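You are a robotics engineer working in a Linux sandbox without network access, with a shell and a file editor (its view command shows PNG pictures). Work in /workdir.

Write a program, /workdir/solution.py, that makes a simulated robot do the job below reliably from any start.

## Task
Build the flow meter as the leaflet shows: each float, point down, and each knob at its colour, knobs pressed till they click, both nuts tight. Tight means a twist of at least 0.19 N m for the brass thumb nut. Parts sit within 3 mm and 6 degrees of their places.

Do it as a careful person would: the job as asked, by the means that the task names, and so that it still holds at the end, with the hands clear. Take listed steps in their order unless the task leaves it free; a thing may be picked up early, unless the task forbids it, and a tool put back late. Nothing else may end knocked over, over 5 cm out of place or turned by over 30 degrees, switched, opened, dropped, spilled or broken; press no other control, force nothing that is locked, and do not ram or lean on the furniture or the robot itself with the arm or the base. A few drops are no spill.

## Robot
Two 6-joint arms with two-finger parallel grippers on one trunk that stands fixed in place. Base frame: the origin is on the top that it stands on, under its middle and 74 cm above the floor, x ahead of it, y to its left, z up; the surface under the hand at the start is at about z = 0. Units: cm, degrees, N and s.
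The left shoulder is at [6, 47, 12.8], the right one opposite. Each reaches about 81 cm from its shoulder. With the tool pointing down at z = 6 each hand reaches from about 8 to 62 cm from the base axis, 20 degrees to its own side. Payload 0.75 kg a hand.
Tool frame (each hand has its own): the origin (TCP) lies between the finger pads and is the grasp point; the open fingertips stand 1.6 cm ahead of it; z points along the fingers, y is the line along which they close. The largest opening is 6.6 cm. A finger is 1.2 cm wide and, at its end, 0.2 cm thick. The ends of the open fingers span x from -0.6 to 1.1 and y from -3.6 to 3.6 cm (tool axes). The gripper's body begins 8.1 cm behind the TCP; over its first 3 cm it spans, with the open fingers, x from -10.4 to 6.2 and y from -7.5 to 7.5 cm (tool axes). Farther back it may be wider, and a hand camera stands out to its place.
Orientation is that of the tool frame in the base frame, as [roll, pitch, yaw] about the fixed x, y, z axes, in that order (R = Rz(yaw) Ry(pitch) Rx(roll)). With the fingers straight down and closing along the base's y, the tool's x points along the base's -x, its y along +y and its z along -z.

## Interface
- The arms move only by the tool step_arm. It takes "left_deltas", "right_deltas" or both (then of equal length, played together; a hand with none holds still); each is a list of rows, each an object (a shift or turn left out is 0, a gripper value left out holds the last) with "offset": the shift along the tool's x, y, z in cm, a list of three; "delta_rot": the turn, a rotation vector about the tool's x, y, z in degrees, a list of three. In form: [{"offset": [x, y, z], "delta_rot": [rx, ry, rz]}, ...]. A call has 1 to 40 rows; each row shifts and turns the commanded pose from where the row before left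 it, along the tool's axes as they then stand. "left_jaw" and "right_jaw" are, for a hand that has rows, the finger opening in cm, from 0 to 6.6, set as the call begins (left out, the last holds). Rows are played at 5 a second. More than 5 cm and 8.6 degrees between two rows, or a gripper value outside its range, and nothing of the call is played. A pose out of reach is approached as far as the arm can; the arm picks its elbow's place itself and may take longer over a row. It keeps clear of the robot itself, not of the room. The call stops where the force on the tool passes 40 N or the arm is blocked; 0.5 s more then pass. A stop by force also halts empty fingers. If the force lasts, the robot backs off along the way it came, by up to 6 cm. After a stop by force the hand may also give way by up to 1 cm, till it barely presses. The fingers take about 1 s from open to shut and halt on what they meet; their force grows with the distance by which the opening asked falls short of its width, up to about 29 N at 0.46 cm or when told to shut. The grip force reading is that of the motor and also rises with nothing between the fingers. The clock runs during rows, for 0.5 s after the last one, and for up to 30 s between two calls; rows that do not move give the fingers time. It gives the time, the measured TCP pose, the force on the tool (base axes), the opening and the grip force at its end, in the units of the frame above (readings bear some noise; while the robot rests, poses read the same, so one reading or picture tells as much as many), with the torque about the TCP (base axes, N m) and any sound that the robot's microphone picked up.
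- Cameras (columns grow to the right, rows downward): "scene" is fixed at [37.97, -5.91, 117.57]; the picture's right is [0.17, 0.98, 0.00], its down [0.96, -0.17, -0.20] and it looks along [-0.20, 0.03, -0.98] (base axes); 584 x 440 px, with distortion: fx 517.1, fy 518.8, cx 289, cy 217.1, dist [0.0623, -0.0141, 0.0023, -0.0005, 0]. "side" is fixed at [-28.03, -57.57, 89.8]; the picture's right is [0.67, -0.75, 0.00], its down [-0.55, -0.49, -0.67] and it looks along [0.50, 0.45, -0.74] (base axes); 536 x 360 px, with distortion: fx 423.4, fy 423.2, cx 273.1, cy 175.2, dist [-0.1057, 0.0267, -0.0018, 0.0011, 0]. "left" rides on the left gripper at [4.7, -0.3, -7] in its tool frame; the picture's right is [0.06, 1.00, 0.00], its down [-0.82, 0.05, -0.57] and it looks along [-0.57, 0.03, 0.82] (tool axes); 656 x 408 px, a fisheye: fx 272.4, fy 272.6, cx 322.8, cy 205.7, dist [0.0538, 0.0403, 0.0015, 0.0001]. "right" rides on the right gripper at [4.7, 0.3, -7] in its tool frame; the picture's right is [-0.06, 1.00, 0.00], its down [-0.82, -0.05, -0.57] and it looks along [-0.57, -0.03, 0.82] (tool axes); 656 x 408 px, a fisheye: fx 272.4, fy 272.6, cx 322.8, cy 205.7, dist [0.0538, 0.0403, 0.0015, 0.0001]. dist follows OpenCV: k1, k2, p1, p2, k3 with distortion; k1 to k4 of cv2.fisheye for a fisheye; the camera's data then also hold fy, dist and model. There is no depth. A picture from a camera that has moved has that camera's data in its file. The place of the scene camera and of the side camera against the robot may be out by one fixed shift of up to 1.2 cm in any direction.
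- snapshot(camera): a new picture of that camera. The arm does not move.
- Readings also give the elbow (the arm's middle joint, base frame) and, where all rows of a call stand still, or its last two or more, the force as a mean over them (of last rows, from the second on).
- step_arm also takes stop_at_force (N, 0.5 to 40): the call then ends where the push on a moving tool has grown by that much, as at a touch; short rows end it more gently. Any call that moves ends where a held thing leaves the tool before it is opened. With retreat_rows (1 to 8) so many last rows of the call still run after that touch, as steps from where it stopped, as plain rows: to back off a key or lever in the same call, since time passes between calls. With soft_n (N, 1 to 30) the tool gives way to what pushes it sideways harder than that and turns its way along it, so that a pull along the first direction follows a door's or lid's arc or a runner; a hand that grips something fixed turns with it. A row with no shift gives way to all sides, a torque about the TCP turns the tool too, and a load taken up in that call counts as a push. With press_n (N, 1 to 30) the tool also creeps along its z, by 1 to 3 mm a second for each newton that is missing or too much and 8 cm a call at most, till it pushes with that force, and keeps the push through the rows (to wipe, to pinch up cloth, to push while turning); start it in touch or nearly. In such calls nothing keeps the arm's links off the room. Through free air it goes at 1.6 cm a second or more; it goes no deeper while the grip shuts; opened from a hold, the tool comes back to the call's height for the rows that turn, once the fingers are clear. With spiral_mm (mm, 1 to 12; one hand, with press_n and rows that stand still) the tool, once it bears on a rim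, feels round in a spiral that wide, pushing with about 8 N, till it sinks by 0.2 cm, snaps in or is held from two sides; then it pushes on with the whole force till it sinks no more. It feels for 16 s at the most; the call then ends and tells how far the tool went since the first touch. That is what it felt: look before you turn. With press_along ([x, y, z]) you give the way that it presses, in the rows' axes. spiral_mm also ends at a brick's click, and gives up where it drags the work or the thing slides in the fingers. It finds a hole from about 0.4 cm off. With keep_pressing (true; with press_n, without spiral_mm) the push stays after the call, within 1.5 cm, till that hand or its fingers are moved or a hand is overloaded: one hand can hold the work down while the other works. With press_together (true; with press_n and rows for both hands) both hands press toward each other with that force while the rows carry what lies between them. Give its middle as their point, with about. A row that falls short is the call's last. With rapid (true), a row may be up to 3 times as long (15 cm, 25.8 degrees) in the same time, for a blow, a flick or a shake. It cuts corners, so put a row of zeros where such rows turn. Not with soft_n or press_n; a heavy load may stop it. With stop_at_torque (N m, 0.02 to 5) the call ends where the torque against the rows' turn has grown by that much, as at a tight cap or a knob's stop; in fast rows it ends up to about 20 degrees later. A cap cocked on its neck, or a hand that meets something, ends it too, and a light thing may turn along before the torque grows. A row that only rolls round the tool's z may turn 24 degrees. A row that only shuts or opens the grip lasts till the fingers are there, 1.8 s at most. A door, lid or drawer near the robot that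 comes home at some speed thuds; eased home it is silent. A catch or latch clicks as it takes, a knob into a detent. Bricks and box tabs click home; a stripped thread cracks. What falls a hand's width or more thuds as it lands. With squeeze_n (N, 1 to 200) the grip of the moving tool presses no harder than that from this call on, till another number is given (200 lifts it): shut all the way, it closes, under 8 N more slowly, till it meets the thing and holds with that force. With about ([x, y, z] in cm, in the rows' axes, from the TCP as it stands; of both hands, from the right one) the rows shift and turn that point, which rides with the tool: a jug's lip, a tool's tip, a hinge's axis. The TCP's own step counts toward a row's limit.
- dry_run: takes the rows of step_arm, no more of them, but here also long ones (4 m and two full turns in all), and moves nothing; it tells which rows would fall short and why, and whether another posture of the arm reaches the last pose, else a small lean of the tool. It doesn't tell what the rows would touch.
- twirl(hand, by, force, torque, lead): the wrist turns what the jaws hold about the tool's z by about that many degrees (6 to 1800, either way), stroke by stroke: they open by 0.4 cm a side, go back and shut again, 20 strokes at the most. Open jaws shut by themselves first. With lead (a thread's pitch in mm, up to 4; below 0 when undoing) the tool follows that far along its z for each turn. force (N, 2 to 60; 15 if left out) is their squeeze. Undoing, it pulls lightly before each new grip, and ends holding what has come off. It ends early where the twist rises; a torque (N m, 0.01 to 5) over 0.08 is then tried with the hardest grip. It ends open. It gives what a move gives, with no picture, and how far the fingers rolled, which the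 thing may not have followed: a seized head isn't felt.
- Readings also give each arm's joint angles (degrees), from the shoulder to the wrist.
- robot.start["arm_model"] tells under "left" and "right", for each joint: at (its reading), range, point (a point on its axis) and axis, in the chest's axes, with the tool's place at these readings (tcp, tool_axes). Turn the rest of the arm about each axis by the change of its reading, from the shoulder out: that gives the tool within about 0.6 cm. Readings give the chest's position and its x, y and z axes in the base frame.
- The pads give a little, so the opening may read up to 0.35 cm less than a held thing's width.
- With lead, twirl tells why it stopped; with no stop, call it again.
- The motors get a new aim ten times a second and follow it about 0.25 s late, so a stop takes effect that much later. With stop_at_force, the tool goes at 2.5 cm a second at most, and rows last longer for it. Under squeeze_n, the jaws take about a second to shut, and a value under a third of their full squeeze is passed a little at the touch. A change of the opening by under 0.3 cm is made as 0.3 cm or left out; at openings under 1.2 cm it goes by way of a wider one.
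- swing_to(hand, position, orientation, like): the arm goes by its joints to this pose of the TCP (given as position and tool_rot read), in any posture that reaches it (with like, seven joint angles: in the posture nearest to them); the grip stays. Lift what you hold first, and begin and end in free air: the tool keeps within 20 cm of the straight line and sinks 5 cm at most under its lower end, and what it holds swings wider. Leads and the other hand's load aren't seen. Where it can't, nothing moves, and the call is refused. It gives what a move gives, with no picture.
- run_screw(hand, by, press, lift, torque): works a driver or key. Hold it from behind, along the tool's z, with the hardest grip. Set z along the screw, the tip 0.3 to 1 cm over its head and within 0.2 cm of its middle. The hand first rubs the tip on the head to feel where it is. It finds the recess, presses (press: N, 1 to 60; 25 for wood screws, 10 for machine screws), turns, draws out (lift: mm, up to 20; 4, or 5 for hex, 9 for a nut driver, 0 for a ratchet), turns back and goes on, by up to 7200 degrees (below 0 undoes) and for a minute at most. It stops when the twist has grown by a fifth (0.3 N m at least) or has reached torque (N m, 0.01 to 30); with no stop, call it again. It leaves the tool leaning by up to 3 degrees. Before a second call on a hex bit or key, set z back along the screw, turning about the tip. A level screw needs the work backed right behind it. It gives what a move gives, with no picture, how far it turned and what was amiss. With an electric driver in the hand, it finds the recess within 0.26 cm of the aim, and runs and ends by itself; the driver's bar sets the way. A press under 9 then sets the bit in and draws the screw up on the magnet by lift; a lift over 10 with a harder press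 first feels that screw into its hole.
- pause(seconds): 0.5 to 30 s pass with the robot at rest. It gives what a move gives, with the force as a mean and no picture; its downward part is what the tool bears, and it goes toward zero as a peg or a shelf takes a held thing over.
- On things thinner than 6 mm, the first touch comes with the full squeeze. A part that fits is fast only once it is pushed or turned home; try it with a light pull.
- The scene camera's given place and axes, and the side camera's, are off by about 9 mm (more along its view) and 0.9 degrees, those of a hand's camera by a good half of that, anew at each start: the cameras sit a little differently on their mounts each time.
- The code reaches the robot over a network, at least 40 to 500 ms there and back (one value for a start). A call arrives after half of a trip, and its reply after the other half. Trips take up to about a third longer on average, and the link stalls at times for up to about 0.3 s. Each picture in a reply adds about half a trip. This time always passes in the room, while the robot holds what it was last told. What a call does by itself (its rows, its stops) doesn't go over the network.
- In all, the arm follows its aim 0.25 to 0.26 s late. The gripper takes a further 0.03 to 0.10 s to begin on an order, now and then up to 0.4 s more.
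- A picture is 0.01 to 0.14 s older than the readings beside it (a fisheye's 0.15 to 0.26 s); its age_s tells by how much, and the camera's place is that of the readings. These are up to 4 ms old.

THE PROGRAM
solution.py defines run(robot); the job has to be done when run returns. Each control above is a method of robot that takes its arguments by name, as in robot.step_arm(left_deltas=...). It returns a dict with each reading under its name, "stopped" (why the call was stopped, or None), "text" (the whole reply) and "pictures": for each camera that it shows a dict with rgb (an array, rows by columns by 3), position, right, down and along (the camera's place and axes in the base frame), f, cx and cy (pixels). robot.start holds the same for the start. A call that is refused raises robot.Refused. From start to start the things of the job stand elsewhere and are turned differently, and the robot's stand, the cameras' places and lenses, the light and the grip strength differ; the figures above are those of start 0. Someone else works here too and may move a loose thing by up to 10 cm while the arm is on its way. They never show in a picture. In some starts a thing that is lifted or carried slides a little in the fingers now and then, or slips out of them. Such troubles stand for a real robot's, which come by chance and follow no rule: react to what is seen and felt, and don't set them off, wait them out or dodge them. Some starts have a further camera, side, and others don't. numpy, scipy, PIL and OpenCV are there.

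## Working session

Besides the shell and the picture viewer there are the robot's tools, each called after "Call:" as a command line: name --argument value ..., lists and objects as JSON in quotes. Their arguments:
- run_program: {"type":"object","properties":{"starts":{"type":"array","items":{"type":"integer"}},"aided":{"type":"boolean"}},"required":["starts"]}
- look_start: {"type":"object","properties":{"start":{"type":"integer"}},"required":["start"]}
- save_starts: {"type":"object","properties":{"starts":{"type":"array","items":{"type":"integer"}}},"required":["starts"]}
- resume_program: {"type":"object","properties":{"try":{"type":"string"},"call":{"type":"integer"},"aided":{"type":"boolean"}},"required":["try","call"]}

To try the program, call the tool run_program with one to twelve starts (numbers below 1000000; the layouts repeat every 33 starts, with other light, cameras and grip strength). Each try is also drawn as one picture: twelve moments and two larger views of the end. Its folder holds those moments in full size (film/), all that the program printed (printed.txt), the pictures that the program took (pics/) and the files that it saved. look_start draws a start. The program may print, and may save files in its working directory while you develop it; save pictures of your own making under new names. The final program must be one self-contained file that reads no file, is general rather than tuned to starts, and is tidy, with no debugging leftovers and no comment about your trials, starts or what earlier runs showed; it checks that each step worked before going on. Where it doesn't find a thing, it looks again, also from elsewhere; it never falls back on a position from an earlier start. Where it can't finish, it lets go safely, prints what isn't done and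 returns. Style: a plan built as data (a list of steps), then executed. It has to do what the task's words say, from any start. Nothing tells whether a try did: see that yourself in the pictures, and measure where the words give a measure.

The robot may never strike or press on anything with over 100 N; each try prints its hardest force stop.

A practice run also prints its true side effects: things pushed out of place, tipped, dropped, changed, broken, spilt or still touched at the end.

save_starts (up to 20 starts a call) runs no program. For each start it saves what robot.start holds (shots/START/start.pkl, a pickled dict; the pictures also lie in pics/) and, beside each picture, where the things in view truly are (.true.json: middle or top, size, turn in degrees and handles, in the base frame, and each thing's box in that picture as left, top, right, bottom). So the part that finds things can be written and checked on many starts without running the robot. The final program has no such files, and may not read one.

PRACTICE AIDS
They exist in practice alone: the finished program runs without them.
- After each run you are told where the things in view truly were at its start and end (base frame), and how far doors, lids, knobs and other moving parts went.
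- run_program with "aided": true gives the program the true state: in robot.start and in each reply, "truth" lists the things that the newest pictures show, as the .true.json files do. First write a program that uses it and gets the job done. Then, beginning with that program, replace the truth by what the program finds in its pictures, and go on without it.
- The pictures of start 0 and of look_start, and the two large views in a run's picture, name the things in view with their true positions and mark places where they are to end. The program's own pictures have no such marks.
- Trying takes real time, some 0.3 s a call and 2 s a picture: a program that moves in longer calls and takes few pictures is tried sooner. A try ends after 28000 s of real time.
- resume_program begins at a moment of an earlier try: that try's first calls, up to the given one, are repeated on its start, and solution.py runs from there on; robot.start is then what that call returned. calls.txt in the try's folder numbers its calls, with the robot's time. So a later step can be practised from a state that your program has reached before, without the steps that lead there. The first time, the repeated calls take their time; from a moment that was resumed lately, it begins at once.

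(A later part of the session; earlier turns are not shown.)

```bash
cd /workdir && cat src/80_skills.py
```

```text
# ---------------------------------------------------------------- seeing parts from the hand

@dataclass
class Load:
    """A held part, its pose in the tool's frame, and the opening at which it is held."""
    part: Thing
    pose: np.ndarray
    width: float


def rack_of(bench, part):
    return next(rack for rack in bench.things if any(shape is part.shape for shape, _ in RACKED.get(rack.shape, ())))


def locate(bench, view, part, shift, least):
    """A resting part's pose as one picture shows it. One that stands in a rack is located by the rack."""
    hiders = solids_of(bench.standing(part))
    if part.state == "racked":
        rack = rack_of(bench, part)
        found = fit(rack.shape, rack.pose, [view], play_of((shift, shift, 0.05), (0.1, 0.1, 1)), solids_of(bench.standing(rack)), 300)
        log(f"  rack {found.support:.2f}/{found.count:.0f} {twist_of(inverse(rack.pose) @ found.pose)}")
        if found.support > 0.55:
            guess = found.pose @ inverse(rack.pose) @ part.pose
            found = fit(part.shape, guess, [view], play_of((0.05, 0.05, 0.03), 1), hiders)
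            log(f"  {part.shape.name} {found.support:.2f}/{found.count:.0f} {twist_of(inverse(part.pose) @ found.pose)}")
            return found.pose if found.count else guess
    found = fit(part.shape, part.pose, [view], resting_play(part.shape, part.pose, shift, 3), hiders, 300)
    log(f"  {part.shape.name} {found.support:.2f}/{found.count:.0f} {twist_of(inverse(part.pose) @ found.pose)}", part, found.pose)
    if found.support < least:
        raise Lost(f"the {part.shape.name} is not where it was")
    return found.pose if found.support > 0.4 else part.pose


def centred(shape, grip):
    """A part's pose in the tool's frame once the pads have set it straight between them."""
    across = unit(Y - grip[:3, 2] * grip[1, 2]) if shape.is_round else grip[:3, 0] * np.sign(grip[1, 0])
    straight = pose(PAD, turn(np.cross(across, Y), np.degrees(1))) @ pose(-PAD) @ grip
    return shifted(straight, -straight[1, 3] * Y)


def sight_load(bench, view, arm):
    """Corrects the held part's pose in the tool's frame; it may have slid or swung between the pads."""
    load, hiders = arm.load, solids_of(bench.standing())
    feel_load(arm)

    def slid(by, shift, swing, tries):
        grip = shifted(load.pose, by)
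        spread = play_of((shift, 0.02, shift), (0.3, swing, 0.3), inverse(grip) @ pose(PAD))
        return fit(load.part.shape, view.tool @ grip, [view], spread, hiders, tries)

    down = unit(-view.tool[2, :3] * [1, 0, 1])
    near = slid(0 * Z, 0.1, 1.5, 300)
    far = max((slid(by, 0.25, 6, 900) for by in (0 * Z, 0.5 * down, 1.0 * down, 1.5 * down, 0.7 * Z)), key=lambda f: f.score)
    for found in (near, far):
        log(f"  load {found.support:.2f}/{found.count:.0f} {twist_of(pose(-PAD) @ inverse(view.tool) @ found.pose @ inverse(load.pose) @ pose(PAD))} w {arm.opening}", load.part, found.pose)
    found = far if far.score > near.score + 0.08 else near
    if found.support > 0.45:
        load.pose = inverse(view.tool) @ found.pose


def has_slipped(arm):
    return arm.opening < 0.3 * arm.load.width


def feel_load(arm):
    if has_slipped(arm):
        raise Lost(f"the {arm.load.part.shape.name} has slipped out of the fingers")


def sight_meter_again(bench, view, arm):
    """The correction that takes the meter to where this picture shows it."""
    others = [*bench.standing(bench.meter), Thing(arm.load.part.shape, view.tool @ arm.load.pose)]
    found = fit(METER, bench.meter.pose, [view], play_of(0.12, 0.3), solids_of(others), 300)
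    log(f"  meter {found.support:.2f}/{found.count:.0f} {twist_of(inverse(bench.meter.pose) @ found.pose)}")
    return found.pose @ inverse(bench.meter.pose) if found.support > 0.5 else pose()


# ---------------------------------------------------------------- picking and placing

TIP = np.array([0.2, 0, FINGERTIP])


def raised(arm, tool, height):
    """Joint angles for a tool pose lifted by a height."""
    q = arm.joints_for(shifted(tool, height * Z))
    if arm.leeway(q) < 0:
        raise Trouble(f"the {arm.side} arm can't reach")
    return q


def rise(bench, arm, least=1.0):
    """Lifts the hand straight up till it is clear, with what it holds or with the fingers shut."""
    heights = np.arange(least, 16, 0.5)
    q = arm.joints_for(pose(heights[:, None] * Z) @ arm.pose)
    balls = np.vstack([bench.balls(arm), hand_balls(arm.opening if arm.load else 0)])
    gaps = np.where(arm.leeway(q) > 2, bench.space(arm, balls, added=[CLUTTER]).clearance(q), -9)
    if gaps.max() > -9:
        enough = min(gaps.max() - 0.01, 2.0 if arm.load else 1.0)
        arm.slide(shifted(arm.pose, heights[np.argmax(gaps > enough)] * Z), learn=0)


def pick(bench, move):
    part, arm = move.part, move.arm
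    part.pose = move.start
    bench.travel(arm, raised(arm, part.pose @ inverse(move.grip), LIFT), move.opening)
    part.pose = locate(bench, bench.look(arm), part, 0.3, 0.45)
    goal = part.pose @ inverse(move.grip)
    arm.slide(shifted(goal, 1.5 * Z))
    arm.settle(shifted(goal, 1.5 * Z), 0.2)
    arm.slide(goal, step=0.4)
    arm.settle(goal, 0.12)
    part.pose = locate(bench, bench.look(arm), part, 0.15, 0.2)
    arm.grip(0)
    log(f"  grip off {twist_of(inverse(move.grip) @ inverse(arm.pose) @ part.pose)} width {arm.opening} force {arm.reply[arm.side + '_gripper_force']}")
    if arm.opening < 0.12:
        raise Lost(f"the grip missed the {part.shape.name}")
    part.state, arm.load = "held", Load(part, centred(part.shape, inverse(arm.pose) @ part.pose), arm.opening)
    arm.slide(shifted(arm.pose, LIFT * Z))
    sight_load(bench, bench.look(arm), arm)
    if bench.space(arm, bench.balls(arm)).clearance(arm.joints[None])[0] < 0.3:
        rise(bench, arm)


def height_over(arm, goal):
    """How far the held part is above a pose."""
    return (arm.pose @ arm.load.pose)[2, 3] - goal[2, 3]


def over(arm, goal, height):
    """The tool's pose that holds the part at a height above a pose."""
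    return shifted(goal, height * Z) @ inverse(arm.load.pose)


def suited(bench, arm, place):
    """The place, turned as suits the present grip best."""
    part = arm.load.part
    costs = put_costs(bench, arm, part, place, arm.load.pose[None])[0]
    if not np.isfinite(costs).any():
        raise Trouble(f"the {part.shape.name} is held awkwardly")
    return replace(place, pose=alike(part.shape, place.pose)[costs.argmin()])


def line_up(bench, arm, place):
    """Brings the held part to just over its place; gives the place as the hand's camera sees it."""
    bench.travel(arm, raised(arm, over(arm, place.pose, 0), place.entry + 2.5))
    for height in (1.0, 0.3):
        view, grip = bench.look(arm), arm.load.pose
        sight_load(bench, view, arm)
        if norm(twist_of(inverse(grip) @ arm.load.pose) / [0.3, 0.3, 0.3, 4, 4, 4]) > 1:
            return line_up(bench, arm, suited(bench, arm, place))
        goal = (sight_meter_again(bench, view, arm) if place.entry else pose()) @ place.pose
        arm.slide(over(arm, goal, place.entry + height), step=0.4)
    return goal


def enter(bench, arm, goal, entry):
    """Sets the part's foot into or over what takes it."""
    depth = min(entry, 0.75)
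    for attempt in range(6):
        arm.settle(over(arm, goal, entry + 0.25), 0.06, arm.load.pose[:3, 3])
        report(arm, goal, "settled")
        arm.slide(over(arm, goal, entry - depth), step=0.3, learn=0)
        if height_over(arm, goal) > entry - 0.55 * depth:
            arm.push(-2.5 * Z, arm.load.pose[:3, 3], 0.15)
        report(arm, goal, "plunged")
        if height_over(arm, goal) > entry - 0.55 * depth and attempt % 3 == 2:
            arm.send([arm.command], press_n=8, spiral_mm=3)
            report(arm, goal, "spiral")
        if height_over(arm, goal) < entry - 0.55 * depth:
            return
        arm.slide(over(arm, goal, entry + 0.8), learn=0)
        sight_load(bench, bench.look(arm), arm)
    raise Trouble(f"the {arm.load.part.shape.name} does not go in")


def press_home(bench, arm, goal, forces):
    """Takes the part the rest of the way down, and pushes it with these forces (N) in turn."""
    foot = arm.load.pose[:3, 3]
    if height_over(arm, goal) > 0.5:
        arm.slide(over(arm, goal, 0.1), learn=0)
    for force in forces:
        arm.push(-force * Z, foot, 0.2)
        report(arm, goal, f"push {force}")
    arm.push(-1 * Z, foot)
    if height_over(arm, goal) > 0.45:
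        sight_load(bench, bench.look(arm), arm)
    if height_over(arm, goal) > 0.45:
        raise Trouble(f"the {arm.load.part.shape.name} does not go all the way down")


def let_go(arm, where, state, aside=(0, 0, 0)):
    part = arm.load.part
    feel_load(arm)
    step = arm.joints_for(shifted(arm.pose, aside)) - arm.joints
    arm.play([arm.corrected(arm.command) + step + SLACK * np.clip(step / 0.1, -1, 1)], release_opening(part.shape))
    part.pose, part.state, arm.load = where, state, None


def set_down(bench, arm, place):
    """Stands or lays the held part on the mat."""
    goal = line_up(bench, arm, place)
    arm.settle(over(arm, goal, 0.25), 0.15)
    arm.slide(over(arm, goal, -0.05), step=0.2, learn=0)
    arm.push(-1.5 * Z, arm.load.pose[:3, 3], max(height_over(arm, goal), 0))
    report(arm, goal, "down")
    let_go(arm, goal, "loose")
    rise(bench, arm)


def insert(bench, arm, step, place):
    goal = line_up(bench, arm, place)
    enter(bench, arm, goal, place.entry)
    if step.finish in ("press", "click"):
        press_home(bench, arm, goal, (5, 12, 16) if step.finish == "press" else (5,))
    report(arm, goal, "release")
    let_go(arm, goal @ inverse(place.pose) @ step.seat_in(bench.meter), "placed", place.aside)
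    rise(bench, arm)


def report(arm, seat, what):
    heard = [line for line in arm.reply["text"].splitlines() if line.startswith(("heard", "the ", "stopped"))]
    rel = twist_of(inverse(seat) @ arm.pose @ arm.load.pose)[:5] if arm.load else apply(inverse(seat) @ arm.pose, TIP)
    log(f"  {what} {rel} F {arm.reply[arm.side + '_contact_force']} {arm.opening} {heard or ''}")


# ---------------------------------------------------------------- pressing knobs and tightening nuts

def hand_over(bench, part, height, opening, leans):
    """The arm, and its joint angles, that best put the fingertips at a height on a placed part's axis."""
    grips = pose(FINGERTIP * Z) @ inverse(pose(height * Z, downward(0, leans)))
    costs = np.array([hold_costs(bench, arm, part, Place(part.pose), grips, opening, 2.5) for arm in bench.arms])
    if not np.isfinite(costs).any():
        raise Trouble(f"no hand can get at the {part.shape.name}")
    k, g, s = np.unravel_index(costs.argmin(), costs.shape)
    bench.park(bench.other(bench.arms[k]))
    return bench.arms[k], alike(part.shape, part.pose)[s] @ inverse(grips[g])


def click(bench, knob):
    """Presses a knob with the shut fingertips till it is heard to click."""
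    arm, tool = hand_over(bench, knob, knob.shape.height + 0.6, 0, np.arange(-45, 46, 7.5))
    tool = shifted(tool, apply(tool, FINGERTIP * Z) - apply(tool, TIP))
    bench.travel(arm, raised(arm, tool, 1.2), 0)
    arm.settle(tool, 0.15, TIP)
    arm.sounds.clear()
    for force in (6, 16, 22, 26, 30, 34, 38, 42):
        arm.push(-force * Z, TIP, 0.5 if force < 10 else 0)
        report(arm, knob.pose, f"press {force}")
        if arm.sounds:
            break
    rise(bench, arm)
    if not arm.sounds:
        raise Trouble(f"the {knob.shape.name} does not click")


STROKE = 140  # to either side of the wrist's middle
PITCH = 0.1
BEARING_TWIST, TIGHT_TWIST, AIMED_TWIST = 0.08, 0.19, 0.24  # N m


def tighten(bench, nut):
    """Runs a nut down its rod in strokes of the wrist, and goes on in small steps once it bears."""
    arm, tool = hand_over(bench, nut, 0.75, pick_opening(NUT), [0])
    tool = arm.tool_at(arm.joints_for(tool) * (1 - ROLL) - STROKE * ROLL)
    bench.travel(arm, raised(arm, tool, 2.5), pick_opening(NUT))
    seen = sight_nut(bench, arm, nut)
    tool[:2, 3] = seen[:2]
    arm.slide(tool, step=0.4)
    free_turn = 360 * (seen[2] - nut.pose[2, 3] - 0.13) / PITCH
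    frictions, twists, bearing_grips = [0.09] * 3, [0.0] * 3, 0
    for _ in range(16):
        arm.settle(tool, 0.08)
        arm.grip(0)
        small_steps = 0
        if free_turn > 2 * STROKE:
            frictions.append(arm.roll(2 * STROKE))
            free_turn -= 2 * STROKE
        while arm.joints[5] < STROKE - 5 and small_steps < 10 and sorted(twists)[-3] < AIMED_TWIST:
            bearing = max(twists[-4:]) > BEARING_TWIST
            small_steps += bearing
            twists.append(arm.roll(min(5 if bearing else 35, STROKE - arm.joints[5])) - np.median(frictions))
        arm.grip(pick_opening(NUT))
        log(f"  stroke {arm.joints[5]:.0f} {frictions[3:]} {np.round(twists[-14:], 2)} {apply(inverse(nut.pose) @ arm.pose, FINGERTIP * Z)}")
        bearing_grips += small_steps > 6
        if sorted(twists)[-3] >= AIMED_TWIST or bearing_grips == 5:
            break
        arm.roll(-STROKE - arm.joints[5])
    rise(bench, arm, 2.0)
    if sight_nut(bench, arm, nut)[2] > nut.pose[2, 3] + 0.2 or sorted(twists)[-3] < TIGHT_TWIST:
        raise Trouble("a nut does not come tight")


def sight_nut(bench, arm, nut):
    guess = shifted(nut.pose, 0.3 * Z)
    found = fit(NUT, guess, [bench.look(arm)], play_of((0.12, 0.12, 0.35), 0.5), solids_of(bench.standing(nut)), 600)
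    log(f"  nut {found.support:.2f}/{found.count:.0f} {found.pose[:3, 3] - nut.pose[:3, 3]}", nut, found.pose)
    if found.support < 0.4:
        nut.state = "loose"
        raise Lost("a nut is not on its rod")
    return found.pose[:3, 3]
```

```bash
cd /workdir && cat src/90_plan.py src/95_run.py
```

```text
# ---------------------------------------------------------------- the plan

@dataclass
class Step:
    """A part and its seat in the meter's frame.

    The part first meets the meter at entry above its seat. If fall is given,
    it is let go that much above the seat, tipped back by tilt, while the hand
    steps back by aside.
    """
    shape: Shape
    seat: tuple
    entry: float
    finish: str = "press"
    fall: float = 0.0
    tilt: float = 0.0
    aside: float = 0.0

    @property
    def proud(self):
        """How far above its seat the part may stand till it is pressed or screwed home."""
        return 0.6 if self.finish in ("click", "tighten") else 0.0

    def seat_in(self, meter):
        return meter.pose @ pose(self.seat)

    def is_seated(self, part, meter):
        off = part.middle - apply(self.seat_in(meter), self.shape.middle)
        return norm(off[:2]) < 0.35 and off[2] < 0.35 + self.proud and tilt_of(part.pose) < 5

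    def place(self, meter):
        release = meter.pose @ pose(np.add(self.seat, self.fall * Z), turn(Y, self.tilt))
        return Place(release, self.entry - self.fall, self.aside * meter.pose[:3, 0])


TUBE_FOOT = DECK - 1.5
TUBE_TOP = TUBE_FOOT + TUBE.height
BAR_FOOT = DECK + SLEEVE.height - 0.1
NUT_FOOT = BAR_FOOT + BAR.height

PLAN = (
    [Step(KNOBS[colour], (KNOB_X, y, DECK - 0.6), 1.1, "click") for colour, y in COLOUR_Y.items()]
    + [Step(SLEEVE, (0, y, DECK - 0.05), ROD_TOP - DECK + 0.05) for y in (ROD_Y, -ROD_Y)]
    + [Step(TUBE, (0, y, TUBE_FOOT), 1.5) for y in COLOUR_Y.values()]
    + [Step(FLOATS[colour], (0, y, TUBE_FOOT), TUBE.height, "drop", fall=8.0) for colour, y in COLOUR_Y.items()]
    + [Step(STOPPER, (0, y, TUBE_TOP - 0.88), 0.88) for y in COLOUR_Y.values()]
    + [Step(PLATE, (SLOT_X, 0, DECK - 1.1), 1.1, "drop", fall=0.4, tilt=2.0, aside=0.25)]
    + [Step(BAR, (0, 0, BAR_FOOT), ROD_TOP - BAR_FOOT)]
    + [Step(NUT, (0, y, NUT_FOOT), ROD_TOP - NUT_FOOT, "tighten", fall=0.6) for y in (ROD_Y, -ROD_Y)])


# ---------------------------------------------------------------- carrying out the plan

ATTEMPTS = 9


def fetch(bench, shape, place, whim):
    """Takes a part into a hand that can bring it to its place; gives that arm."""
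    for _ in range(4):
        parts = [part for part in bench.things if part.shape is shape and part.state in ("loose", "racked")]
        if not parts:
            raise Lost(f"no {shape.name} is to be seen")
        in_the_way = [part for part in parts if norm((part.pose - place.pose)[:2, 3]) < 1.5]
        move = choose_move(bench, in_the_way or parts, place, whim)
        log(f"{shape.name} {move.arm.side} cost {move.cost:.1f} final {move.is_final} lean {180 - tilt_of(move.start @ inverse(move.grip)):.0f} {180 - tilt_of(move.place.pose @ inverse(move.grip)):.0f} at {move.part.middle} opening {move.opening:.1f}")
        pick(bench, move)
        if move.is_final:
            return move.arm
        set_down(bench, move.arm, move.place)
    raise Trouble(f"no good grip on the {shape.name} is found")


def looks_at(bench, arm, place):
    """Pictures of a place, one at a time: from where the hand is, then from elsewhere."""
    yield bench.look(arm)
    for q in postures_round(bench, arm, place, 3):
        bench.travel(arm, q)
        yield bench.look(arm)


def check_seat(bench, arm, step, part):
    hiders = solids_of([thing for thing in bench.standing(part) if thing.shape is not TUBE])
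    best = UNSEEN
    for view in looks_at(bench, arm, part.middle):
        found = fit(part.shape, part.pose, [view], play_of((0.1, 0.1, 0.3), 1.5), hiders, 400)
        log(f"  seat {found.support:.2f}/{found.count:.0f} {twist_of(inverse(part.pose) @ found.pose)}", part, found.pose)
        if found.support > 0.42 and found.count > 6:
            if step.is_seated(Thing(part.shape, found.pose), bench.meter):
                return
            best = max(best, found, key=lambda f: f.score)
    if best.count:
        part.pose, part.state = best.pose, "loose"
        raise Trouble(f"the {part.shape.name} does not sit in its place")
    part.state = "missing"
    raise Lost(f"the {part.shape.name} is not to be seen in its place")


def clear_hands(bench):
    """Lifts both hands clear after a mishap; tells whether one has lost what it held."""
    dropped = False
    for arm in bench.arms:
        arm.rest()
        if arm.load and has_slipped(arm):
            arm.load.part.state, arm.load, dropped = "missing", None, True
        if not arm.load and 0.12 < arm.opening and arm.jaw == 0:
            arm.grip(arm.opening + 1)
        rise(bench, arm, 0.5)
    return dropped


def put_aside(bench, arm):
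    """Sets what the hand holds down on the mat."""
    part = arm.load.part
    for stop in stops_for(bench, part, False) + stops_for(bench, part, True):
        if np.isfinite(put_costs(bench, arm, part, stop, arm.load.pose[None])).any():
            return set_down(bench, arm, suited(bench, arm, stop))
    raise Trouble(f"there is no room to put the {part.shape.name} down")


def recover(bench, step, mishap, attempt):
    """Gets ready for another attempt at a step; gives its part if that has found its seat by itself."""
    if clear_hands(bench) or isinstance(mishap, Lost):
        look_again(bench, attempt, [(step.shape, step.seat_in(bench.meter))])
        for part in bench.things:
            if part.shape is step.shape and part.state == "loose" and step.is_seated(part, bench.meter):
                part.pose, part.state = step.seat_in(bench.meter), "placed"
                return part
    for arm in bench.arms:
        if arm.load and step.shape is not PLATE:
            costs = put_costs(bench, arm, arm.load.part, step.place(bench.meter), arm.load.pose[None])
            if attempt % 3 == 0 or costs.min() > 4 * EASY:
                put_aside(bench, arm)
    return None


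def carry_out(bench, step):
    place, part, mishap = step.place(bench.meter), None, None
    for attempt in range(ATTEMPTS):
        try:
            if mishap:
                part = recover(bench, step, mishap, attempt) or part
            if part is None or part.state != "placed":
                arm = next((arm for arm in bench.arms if arm.load), None) or fetch(bench, step.shape, place, 2 * attempt)
                part = arm.load.part
                insert(bench, arm, step, suited(bench, arm, place))
                check_seat(bench, arm, step, part)
            if step.finish == "click":
                click(bench, part)
            if step.finish == "tighten":
                tighten(bench, part)
            return
        except (Trouble, bench.robot.Refused) as trouble:
            print(f"{step.shape.name}: {trouble}")
            log(f"TROUBLE {step.shape.name}: {trouble}")
            mishap = trouble
    raise Trouble(mishap)


def get_to_know(bench):
    for attempt in range(3):
        try:
            return explore(bench, attempt)
        except (Trouble, bench.robot.Refused) as trouble:
            print(f"survey: {trouble}")
    raise Trouble("the table could not be surveyed")


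def withdraw(bench):
    """Leaves both hands empty and out of the way."""
    for arm in bench.arms:
        try:
            if arm.load:
                clear_hands(bench)
            if arm.load:
                put_aside(bench, arm)
            rise(bench, arm, 0.5)
            bench.park(arm)
        except (Trouble, bench.robot.Refused) as trouble:
            print(f"withdrawing: {trouble}")


def run(robot):
    bench, left = Bench(robot), list(PLAN)
    try:
        get_to_know(bench)
        while left:
            carry_out(bench, left[0])
            left.pop(0)
    except Trouble as trouble:
        print(f"Stopped, because {trouble}. Not done: {', '.join(step.shape.name for step in left)}.")
    withdraw(bench)
```

```bash
cd /workdir && cat src/10_geometry.py src/20_arm.py src/25_view.py
```

```text
"""Builds the flow meter of the leaflet with two arms and their hand cameras.

Lengths are in cm and angles in degrees. A pose is a 4 x 4 matrix in the base
frame. Every part has its origin in the middle of its foot and its z up.
"""
import copy
import itertools
from dataclasses import dataclass, field, replace
from functools import cached_property

import cv2
import numpy as np
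from scipy import ndimage
from scipy.sparse.csgraph import dijkstra
from scipy.spatial.transform import Rotation


class Trouble(Exception):
    """A step did not go as it should; the message tells how."""


class Lost(Trouble):
    """A thing is not where it was thought to be."""


# ---------------------------------------------------------------- geometry

X, Y, Z = np.eye(3)
norm = np.linalg.norm


def unit(v):
    return v / (norm(v, axis=-1, keepdims=True) + 1e-12)


def turn(axis, degrees=1.0):
    """Rotation matrices about an axis, or of a rotation vector."""
    v = np.radians(np.asarray(degrees, float)[..., None] * axis)
    return Rotation.from_rotvec(v.reshape(-1, 3)).as_matrix().reshape(v.shape[:-1] + (3, 3))


def turn_of(R):
    """The rotation vectors of rotation matrices."""
    return np.degrees(Rotation.from_matrix(R.reshape(-1, 3, 3)).as_rotvec()).reshape(R.shape[:-1])


def pose(place=(0, 0, 0), R=np.eye(3)):
    place = np.asarray(place, float)
    M = np.zeros(np.broadcast_shapes(place.shape[:-1], R.shape[:-2]) + (4, 4))
    M[..., :3, :3], M[..., :3, 3], M[..., 3, 3] = R, place, 1
    return M


def inverse(M):
    R = np.swapaxes(M[..., :3, :3], -1, -2)
    return pose(-(R @ M[..., :3, 3:])[..., 0], R)


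def apply(M, points):
    """Points (n x 3, or one) carried by one pose or by a stack of poses."""
    points = np.asarray(points, float)
    if points.ndim == 1:
        return M[..., :3, :3] @ points + M[..., :3, 3]
    return points @ np.swapaxes(M[..., :3, :3], -1, -2) + M[..., None, :3, 3]


def twist(six):
    """The pose of a shift and a rotation vector."""
    six = np.asarray(six, float)
    return pose(six[..., :3], turn(six[..., 3:]))


def twist_of(M):
    return np.concatenate([M[..., :3, 3], turn_of(M[..., :3, :3])], -1)


def flat(x, y, z, yaw=0.0):
    """The pose of something that stands upright."""
    return pose((x, y, z), turn(Z, yaw))


def yaw_of(M):
    return np.degrees(np.arctan2(M[..., 1, 0], M[..., 0, 0]))


def tilt_of(M):
    return np.degrees(np.arccos(np.clip(M[..., 2, 2], -1, 1)))


def shifted(M, by):
    return pose(by) @ M


def between(A, B, parts):
    """Poses on the straight way from A to B, at these parts of it."""
    parts = np.asarray(parts, float)
    R = A[:3, :3] @ turn(turn_of(A[:3, :3].T @ B[:3, :3]), parts)
    return pose(A[:3, 3] + parts[:, None] * (B[:3, 3] - A[:3, 3]), R)


def downward(yaw, lean=0.0):
    """Tool axes with the fingers down, leaning toward the yaw's direction by lean."""
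    return turn(Z, yaw) @ turn(Y, 180 - np.asarray(lean, float))


def grid(*axes):
    """All combinations of the values, as one array for each axis."""
    return [a.ravel() for a in np.meshgrid(*axes, indexing="ij")]


def log(text, *more):
    print(text)


# ---------------------------------------------------------------- the arms

UPPER_ARM, FOREARM, HAND = np.array([6.0, 0.0, 30.0]), 30.0, 20.0
JOINT_LOW = np.array([-165, -95, 22, -110, 14, -170.0])
JOINT_HIGH = np.array([165, 66, 165, 110, 122, 170.0])
SLACK = np.array([0.2, 0.5, 0.3, 0.12, 0.17, 0.22])  # how far friction holds each joint behind its aim
STIFFNESS = np.array([43, 265, 227, 10.4, 37, 10.4])  # N m for each radian
ROLL = np.eye(6)[5]
WIDE_OPEN = 6.6


class Arm:
    """One arm with its gripper and camera.

    The joints' readings are off by constant offsets, and the shoulder is not
    quite where it is said to be; the calibration finds both. joints and pose
    are the corrected ones, and so are all goals.
    """

    def __init__(self, robot, side):
        self.robot, self.side = robot, side
        start = robot.start
        self.shoulder = np.add(start["arm_model"][side]["point"][1], start["chest position"])
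        self.outward = np.sign(self.shoulder[1])
        self.offsets, self.misplaced, self.sag = np.zeros(6), pose(), np.zeros(6)
        self.sounds = []
        self.read(start)
        self.given_mount = inverse(self.reading) @ camera_pose(start["pictures"][side])
        self.mount, self.seen_mount = self.given_mount, None
        self.command = self.reading
        self.jaw = self.opening
        self.load = None

    def links(self, q):
        """The elbow's and the wrist's places and the tool's pose at these joint angles."""
        q = np.moveaxis(np.asarray(q, float), -1, 0)
        upper = turn(Z, q[0]) @ turn(Y, q[1])
        fore = upper @ turn(Y, q[2] - 90)
        tool = fore @ turn(X, q[3]) @ turn(Y, q[4]) @ turn(X, q[5]) @ turn(Y, 90)
        elbow = self.shoulder + upper @ UPPER_ARM
        wrist = elbow + FOREARM * fore[..., 0]
        tool = pose(wrist + HAND * tool[..., 2], tool)
        return apply(self.misplaced, elbow), apply(self.misplaced, wrist), self.misplaced @ tool

    def tool_at(self, q):
        return self.links(q)[2]

    def joints_for(self, tool, spare=0.05):
        """Joint angles, elbow up, for tool poses; NaN where the arm has not this much length to spare."""
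        tool = inverse(self.misplaced) @ tool
        x, y, z = np.moveaxis(tool[..., :3, 3] - HAND * tool[..., :3, 2] - self.shoulder, -1, 0)
        far, upper = np.sqrt(x * x + y * y + z * z), norm(UPPER_ARM)
        short = far > upper + FOREARM - spare
        at_shoulder = np.arccos(np.clip((upper**2 + far**2 - FOREARM**2) / (2 * upper * far), -1, 1))
        at_elbow = np.arccos(np.clip((upper**2 + FOREARM**2 - far**2) / (2 * upper * FOREARM), -1, 1))
        crank = np.arctan2(UPPER_ARM[0], UPPER_ARM[2])
        a, b, c = np.degrees([np.arctan2(y, x), np.arctan2(np.hypot(x, y), z) - at_shoulder - crank,
                              np.pi - at_elbow + crank])
        M = np.swapaxes(turn(Z, a) @ turn(Y, b + c - 90), -1, -2) @ tool[..., :3, :3] @ turn(Y, -90)
        d, e, f = np.degrees([np.arctan2(M[..., 1, 0], -M[..., 2, 0]), np.arccos(np.clip(M[..., 0, 0], -1, 1)),
                              np.arctan2(M[..., 0, 1], M[..., 0, 2])])
        return np.where(short[..., None], np.nan, np.stack([a, b, c, d, e, f], -1))

    def leeway(self, q):
        """How far joint angles are from the nearest end of their range; below 0 out of reach."""
        return np.nan_to_num(np.minimum(q - JOINT_LOW, JOINT_HIGH - q).min(-1), nan=-99)

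    def read(self, reply):
        side = self.side
        R = Rotation.from_euler("xyz", reply[side + "_tool_rot"], degrees=True).as_matrix()
        self.reading = pose(reply[side + "_position"], R)
        self.opening = reply[side + "_grip_width"]
        self.reply = reply
        self.sounds += [line for line in reply["text"].splitlines() if line.startswith("heard")]

    def corrected(self, reading):
        """The true joint angles at a pose as the robot reads it."""
        return self.joints_for(self.misplaced @ reading, -np.inf) + self.offsets

    def as_read(self, q):
        return inverse(self.misplaced) @ self.tool_at(np.asarray(q) - self.offsets)

    @property
    def joints(self):
        return self.corrected(self.reading)

    @property
    def pose(self):
        return self.tool_at(self.joints)

    def divide(self, path, step, angle, eased=False):
        """The path from its first set of joint angles on, in legs of at most this step and angle."""
        legs = []
        for a, b in zip(path, path[1:]):
            poses = self.tool_at(np.linspace(a, b, 7))
            moves = 6 * twist_of(inverse(poses[:-1]) @ poses[1:])
            count = max(norm(moves[:, :3], axis=1).max() / step, norm(moves[:, 3:], axis=1).max() / angle,
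                        np.abs(b - a).max() / angle)
            parts = np.linspace(0, 1, int(1.5 * count + 3 if eased else count + 2))[1:, None]
            legs += list(a + (b - a) * (parts**2 * (3 - 2 * parts) if eased else parts))
        return np.array(legs)

    def rows(self, poses):
        """Rows that lead through these poses, to two decimals as the robot takes them, and the pose at their end."""
        rows, here = [], self.command
        for goal in poses:
            step = np.round(twist_of(inverse(here) @ goal), 2)
            rows.append({"offset": step[:3].tolist(), "delta_rot": step[3:].tolist()})
            here = here @ twist(step)
        return {self.side + "_deltas": rows}, here

    def can_reach(self, path):
        """Whether the robot itself finds that the arm can take these joint angles in turn."""
        return "fall short" not in self.robot.dry_run(**self.rows(self.as_read(path))[0])["text"]

    def send(self, goals, jaw=None, **options):
        """Plays a row for each pose, given as the robot reads it. Only a call with options may end early."""
        settings = dict(options)
        if jaw is not None:
            self.jaw = settings[self.side + "_jaw"] = float(np.clip(jaw, 0, WIDE_OPEN))
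        for first in range(0, len(goals), 40):
            rows, end = self.rows(goals[first:first + 40])
            self.read(self.robot.step_arm(**rows, **settings))
            why = self.reply["stopped"] or ("out of reach" if "out of reach" in self.reply["text"] else None)
            self.command = self.reading if why else end
            if why and not options:
                raise Trouble(f"the {self.side} arm stopped: {why}")

    def play(self, aims, jaw=None, **options):
        """Aims at each set of joint angles in turn."""
        self.send(self.as_read(self.divide([self.corrected(self.command), *aims], 4.5, 8.0)), jaw, **options)

    def roll(self, by):
        """Turns the wrist alone; gives the twist (N m) that is read against a clockwise turn."""
        self.send(self.command @ pose(R=turn(Z, np.linspace(0, by, int(abs(by) / 20) + 2)[1:])))
        return self.reply[self.side + "_wrist_torque"][2]

    def follow(self, path, jaw=None, eased=False, learn=0.7):
        """Moves through joint angles, aiming beyond them by what each joint sags and sticks."""
        path = self.divide([self.joints, *path], 3.5, 6.5, eased)
        heading = np.clip(np.diff(path, axis=0, prepend=[self.joints]) / 0.05, -1, 1)
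        self.play(path + self.sag + SLACK * heading, jaw)
        self.sag = np.clip(self.sag + learn * np.abs(heading[-1]) * (path[-1] - self.joints), -2, 2)

    def slide(self, goal, step=0.8, **options):
        """Moves the tool on a straight line to a pose."""
        count = int(norm(goal[:3, 3] - self.pose[:3, 3]) / step) + 1
        path = self.joints_for(between(self.pose, goal, np.linspace(0, 1, count + 1)[1:]))
        if not np.isfinite(path).all():
            raise Trouble(f"the {self.side} arm is too short")
        self.follow(path, **options)

    def settle(self, goal, tolerance, point=(0, 0, 1), tries=8):
        """Brings a point of the tool level with and over its place at the goal.

        Each try backs off a little and comes down again, so that friction
        holds every joint from the side from which it goes on.
        """
        q, lower = self.joints_for(np.array([goal, shifted(goal, -0.5 * Z)]))
        if not np.isfinite(q).all():
            raise Trouble(f"the {self.side} arm is too short")
        down = np.where(lower - q < -0.01, -1, 1)
        back = q - down * [0.3, 0.6, 0.7, 0.4, 0.5, 0.4]
        sag, heights = self.sag, []
        for count in range(tries):
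            miss = apply(self.pose, point) - apply(goal, point)
            heights.append(miss[2])
            if norm(miss * [1, 1, 0.5]) < tolerance * (1 + 0.1 * count):
                return
            if count > 2 and min(heights[-3:]) > 0.28:
                self.sag = sag
                raise Trouble(f"something is in the {self.side} hand's way")
            self.follow([back, q - 0.2 * down, q], learn=0.6)

    def push(self, force, point, sink=0.0):
        """Aims each joint beyond its angle by as much as makes a point of the tool bear with a force (N)."""
        q = self.joints
        levers = (apply(self.tool_at(q + 0.01 * np.eye(6)), point) - apply(self.pose, point)) / np.radians(0.01)
        beyond = np.degrees(0.01 * levers @ force / STIFFNESS)
        lower = np.nan_to_num(self.joints_for(shifted(self.pose, -sink * Z)) - q)
        beyond += lower + SLACK * np.clip((beyond + lower) / 0.2, -1, 1)
        self.play(np.linspace(self.corrected(self.command), q + self.sag + beyond, 4)[1:])

    def grip(self, jaw):
        self.send([self.command], jaw)

    def rest(self, seconds=0.5):
        self.read(self.robot.pause(seconds=seconds))


def camera_pose(picture):
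    axes = np.array([picture["right"], picture["down"], picture["along"]], float).T
    return pose(picture["position"], Rotation.from_matrix(axes).as_matrix())


# ---------------------------------------------------------------- pictures

class View:
    """One picture, with the arm that carried the camera, if any."""

    def __init__(self, picture, arm=None):
        self.lens, self.arm = picture, arm
        self.rgb = picture["rgb"]
        self.given, self.known = camera_pose(picture), (None, None)
        if arm:
            self.read_joints, self.opening = arm.joints - arm.offsets, arm.opening

    @cached_property
    def grain(self):
        """The covariance of the colours' slope from pixel to pixel where the picture is plain."""
        image = cv2.blur(cv2.GaussianBlur(self.rgb.astype(np.float32), (0, 0), 0.65), (1, 3))
        slopes = np.gradient(image, axis=1)[::3, ::3][self.rgb[::3, ::3, 1] > 60]
        size = norm(slopes, axis=1)
        return np.cov(slopes[size < 2.5 * np.median(size)].T)

    @cached_property
    def blurred(self):
        return cv2.GaussianBlur(self.rgb, (0, 0), 1.0)

    @property
    def tool(self):
        if self.known[0] is not self.arm.offsets:
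            self.known = self.arm.offsets, self.arm.tool_at(self.read_joints + self.arm.offsets)
        return self.known[1]

    @property
    def camera(self):
        return self.tool @ self.arm.mount if self.arm else self.given

    def pixels(self, points):
        """Where points, given in the camera's frame, lie in the picture."""
        x, y, z = np.moveaxis(points, -1, 0)
        k = [float(value) for value in self.lens["dist"]]
        if self.lens["model"] == "fisheye":
            r = np.hypot(x, y) + 1e-9
            t = np.minimum(np.arctan2(r, z), 1.7)
            scale = t * (1 + t * t * (k[0] + t * t * (k[1] + t * t * (k[2] + t * t * k[3])))) / r
            a, b = x * scale, y * scale
        else:
            x, y = np.clip(x / np.maximum(z, 1e-3), -1.2, 1.2), np.clip(y / np.maximum(z, 1e-3), -1.2, 1.2)
            r2 = x * x + y * y
            scale = np.polyval([k[4], k[1], k[0], 1], r2)
            a = x * scale + 2 * k[2] * x * y + k[3] * (r2 + 2 * x * x)
            b = y * scale + 2 * k[3] * x * y + k[2] * (r2 + 2 * y * y)
        return np.stack([self.lens["f"] * a + self.lens["cx"], self.lens["fy"] * b + self.lens["cy"]], -1)

    def project(self, points):
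        return self.pixels(apply(inverse(self.camera), points))

    def within(self, uv, border=4):
        """Whether pixels lie in the picture and, for a fisheye, in its lit circle."""
        height, width = self.rgb.shape[:2]
        u, v = np.moveaxis(uv, -1, 0)
        inside = (u > border) & (u < width - 1 - border) & (v > border) & (v < height - 1 - border)
        if self.lens["model"] == "fisheye":
            inside &= np.hypot(u - self.lens["cx"], v - self.lens["cy"]) < 1.12 * self.lens["f"]
        return inside

    def behind_fingers(self, points, margin):
        """Whether the arm's own fingers hide points given in the camera's frame."""
        far = norm(points, axis=-1, keepdims=True)
        steps = np.minimum(np.arange(2.0, 13.0, 0.2), far - 0.15)
        x, y, z = np.moveaxis(apply(self.arm.mount, (points / far)[..., None, :] * steps[..., None]), -1, 0)
        low, high, inner, outer = finger_section(z)
        y = np.abs(y) - self.opening / 2
        return ((z < FINGERTIP + margin) & (x > low - margin) & (x < high + margin)
                & (y > inner - margin) & (y < outer + margin)).any(-1)


def nearest_views(views, point, count):
    """The views that show a point largest and most centrally."""
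    def drawback(view):
        ray = apply(inverse(view.camera), point)
        blocked = not view.within(view.pixels(ray), 12) or view.behind_fingers(ray[None], 0.1)[0]
        return norm(ray) * (2 - unit(ray)[2]) + 100 * blocked

    return sorted(views, key=drawback)[:count]


def sample(image, uv, how=cv2.INTER_LINEAR):
    """The image's values at pixels of any shape."""
    rows = uv.astype(np.float32).reshape(-1, uv.shape[-2], 2)
    values = cv2.remap(image, rows, None, how, borderMode=cv2.BORDER_REPLICATE)
    return values.reshape(uv.shape[:-1] + image.shape[2:])
```

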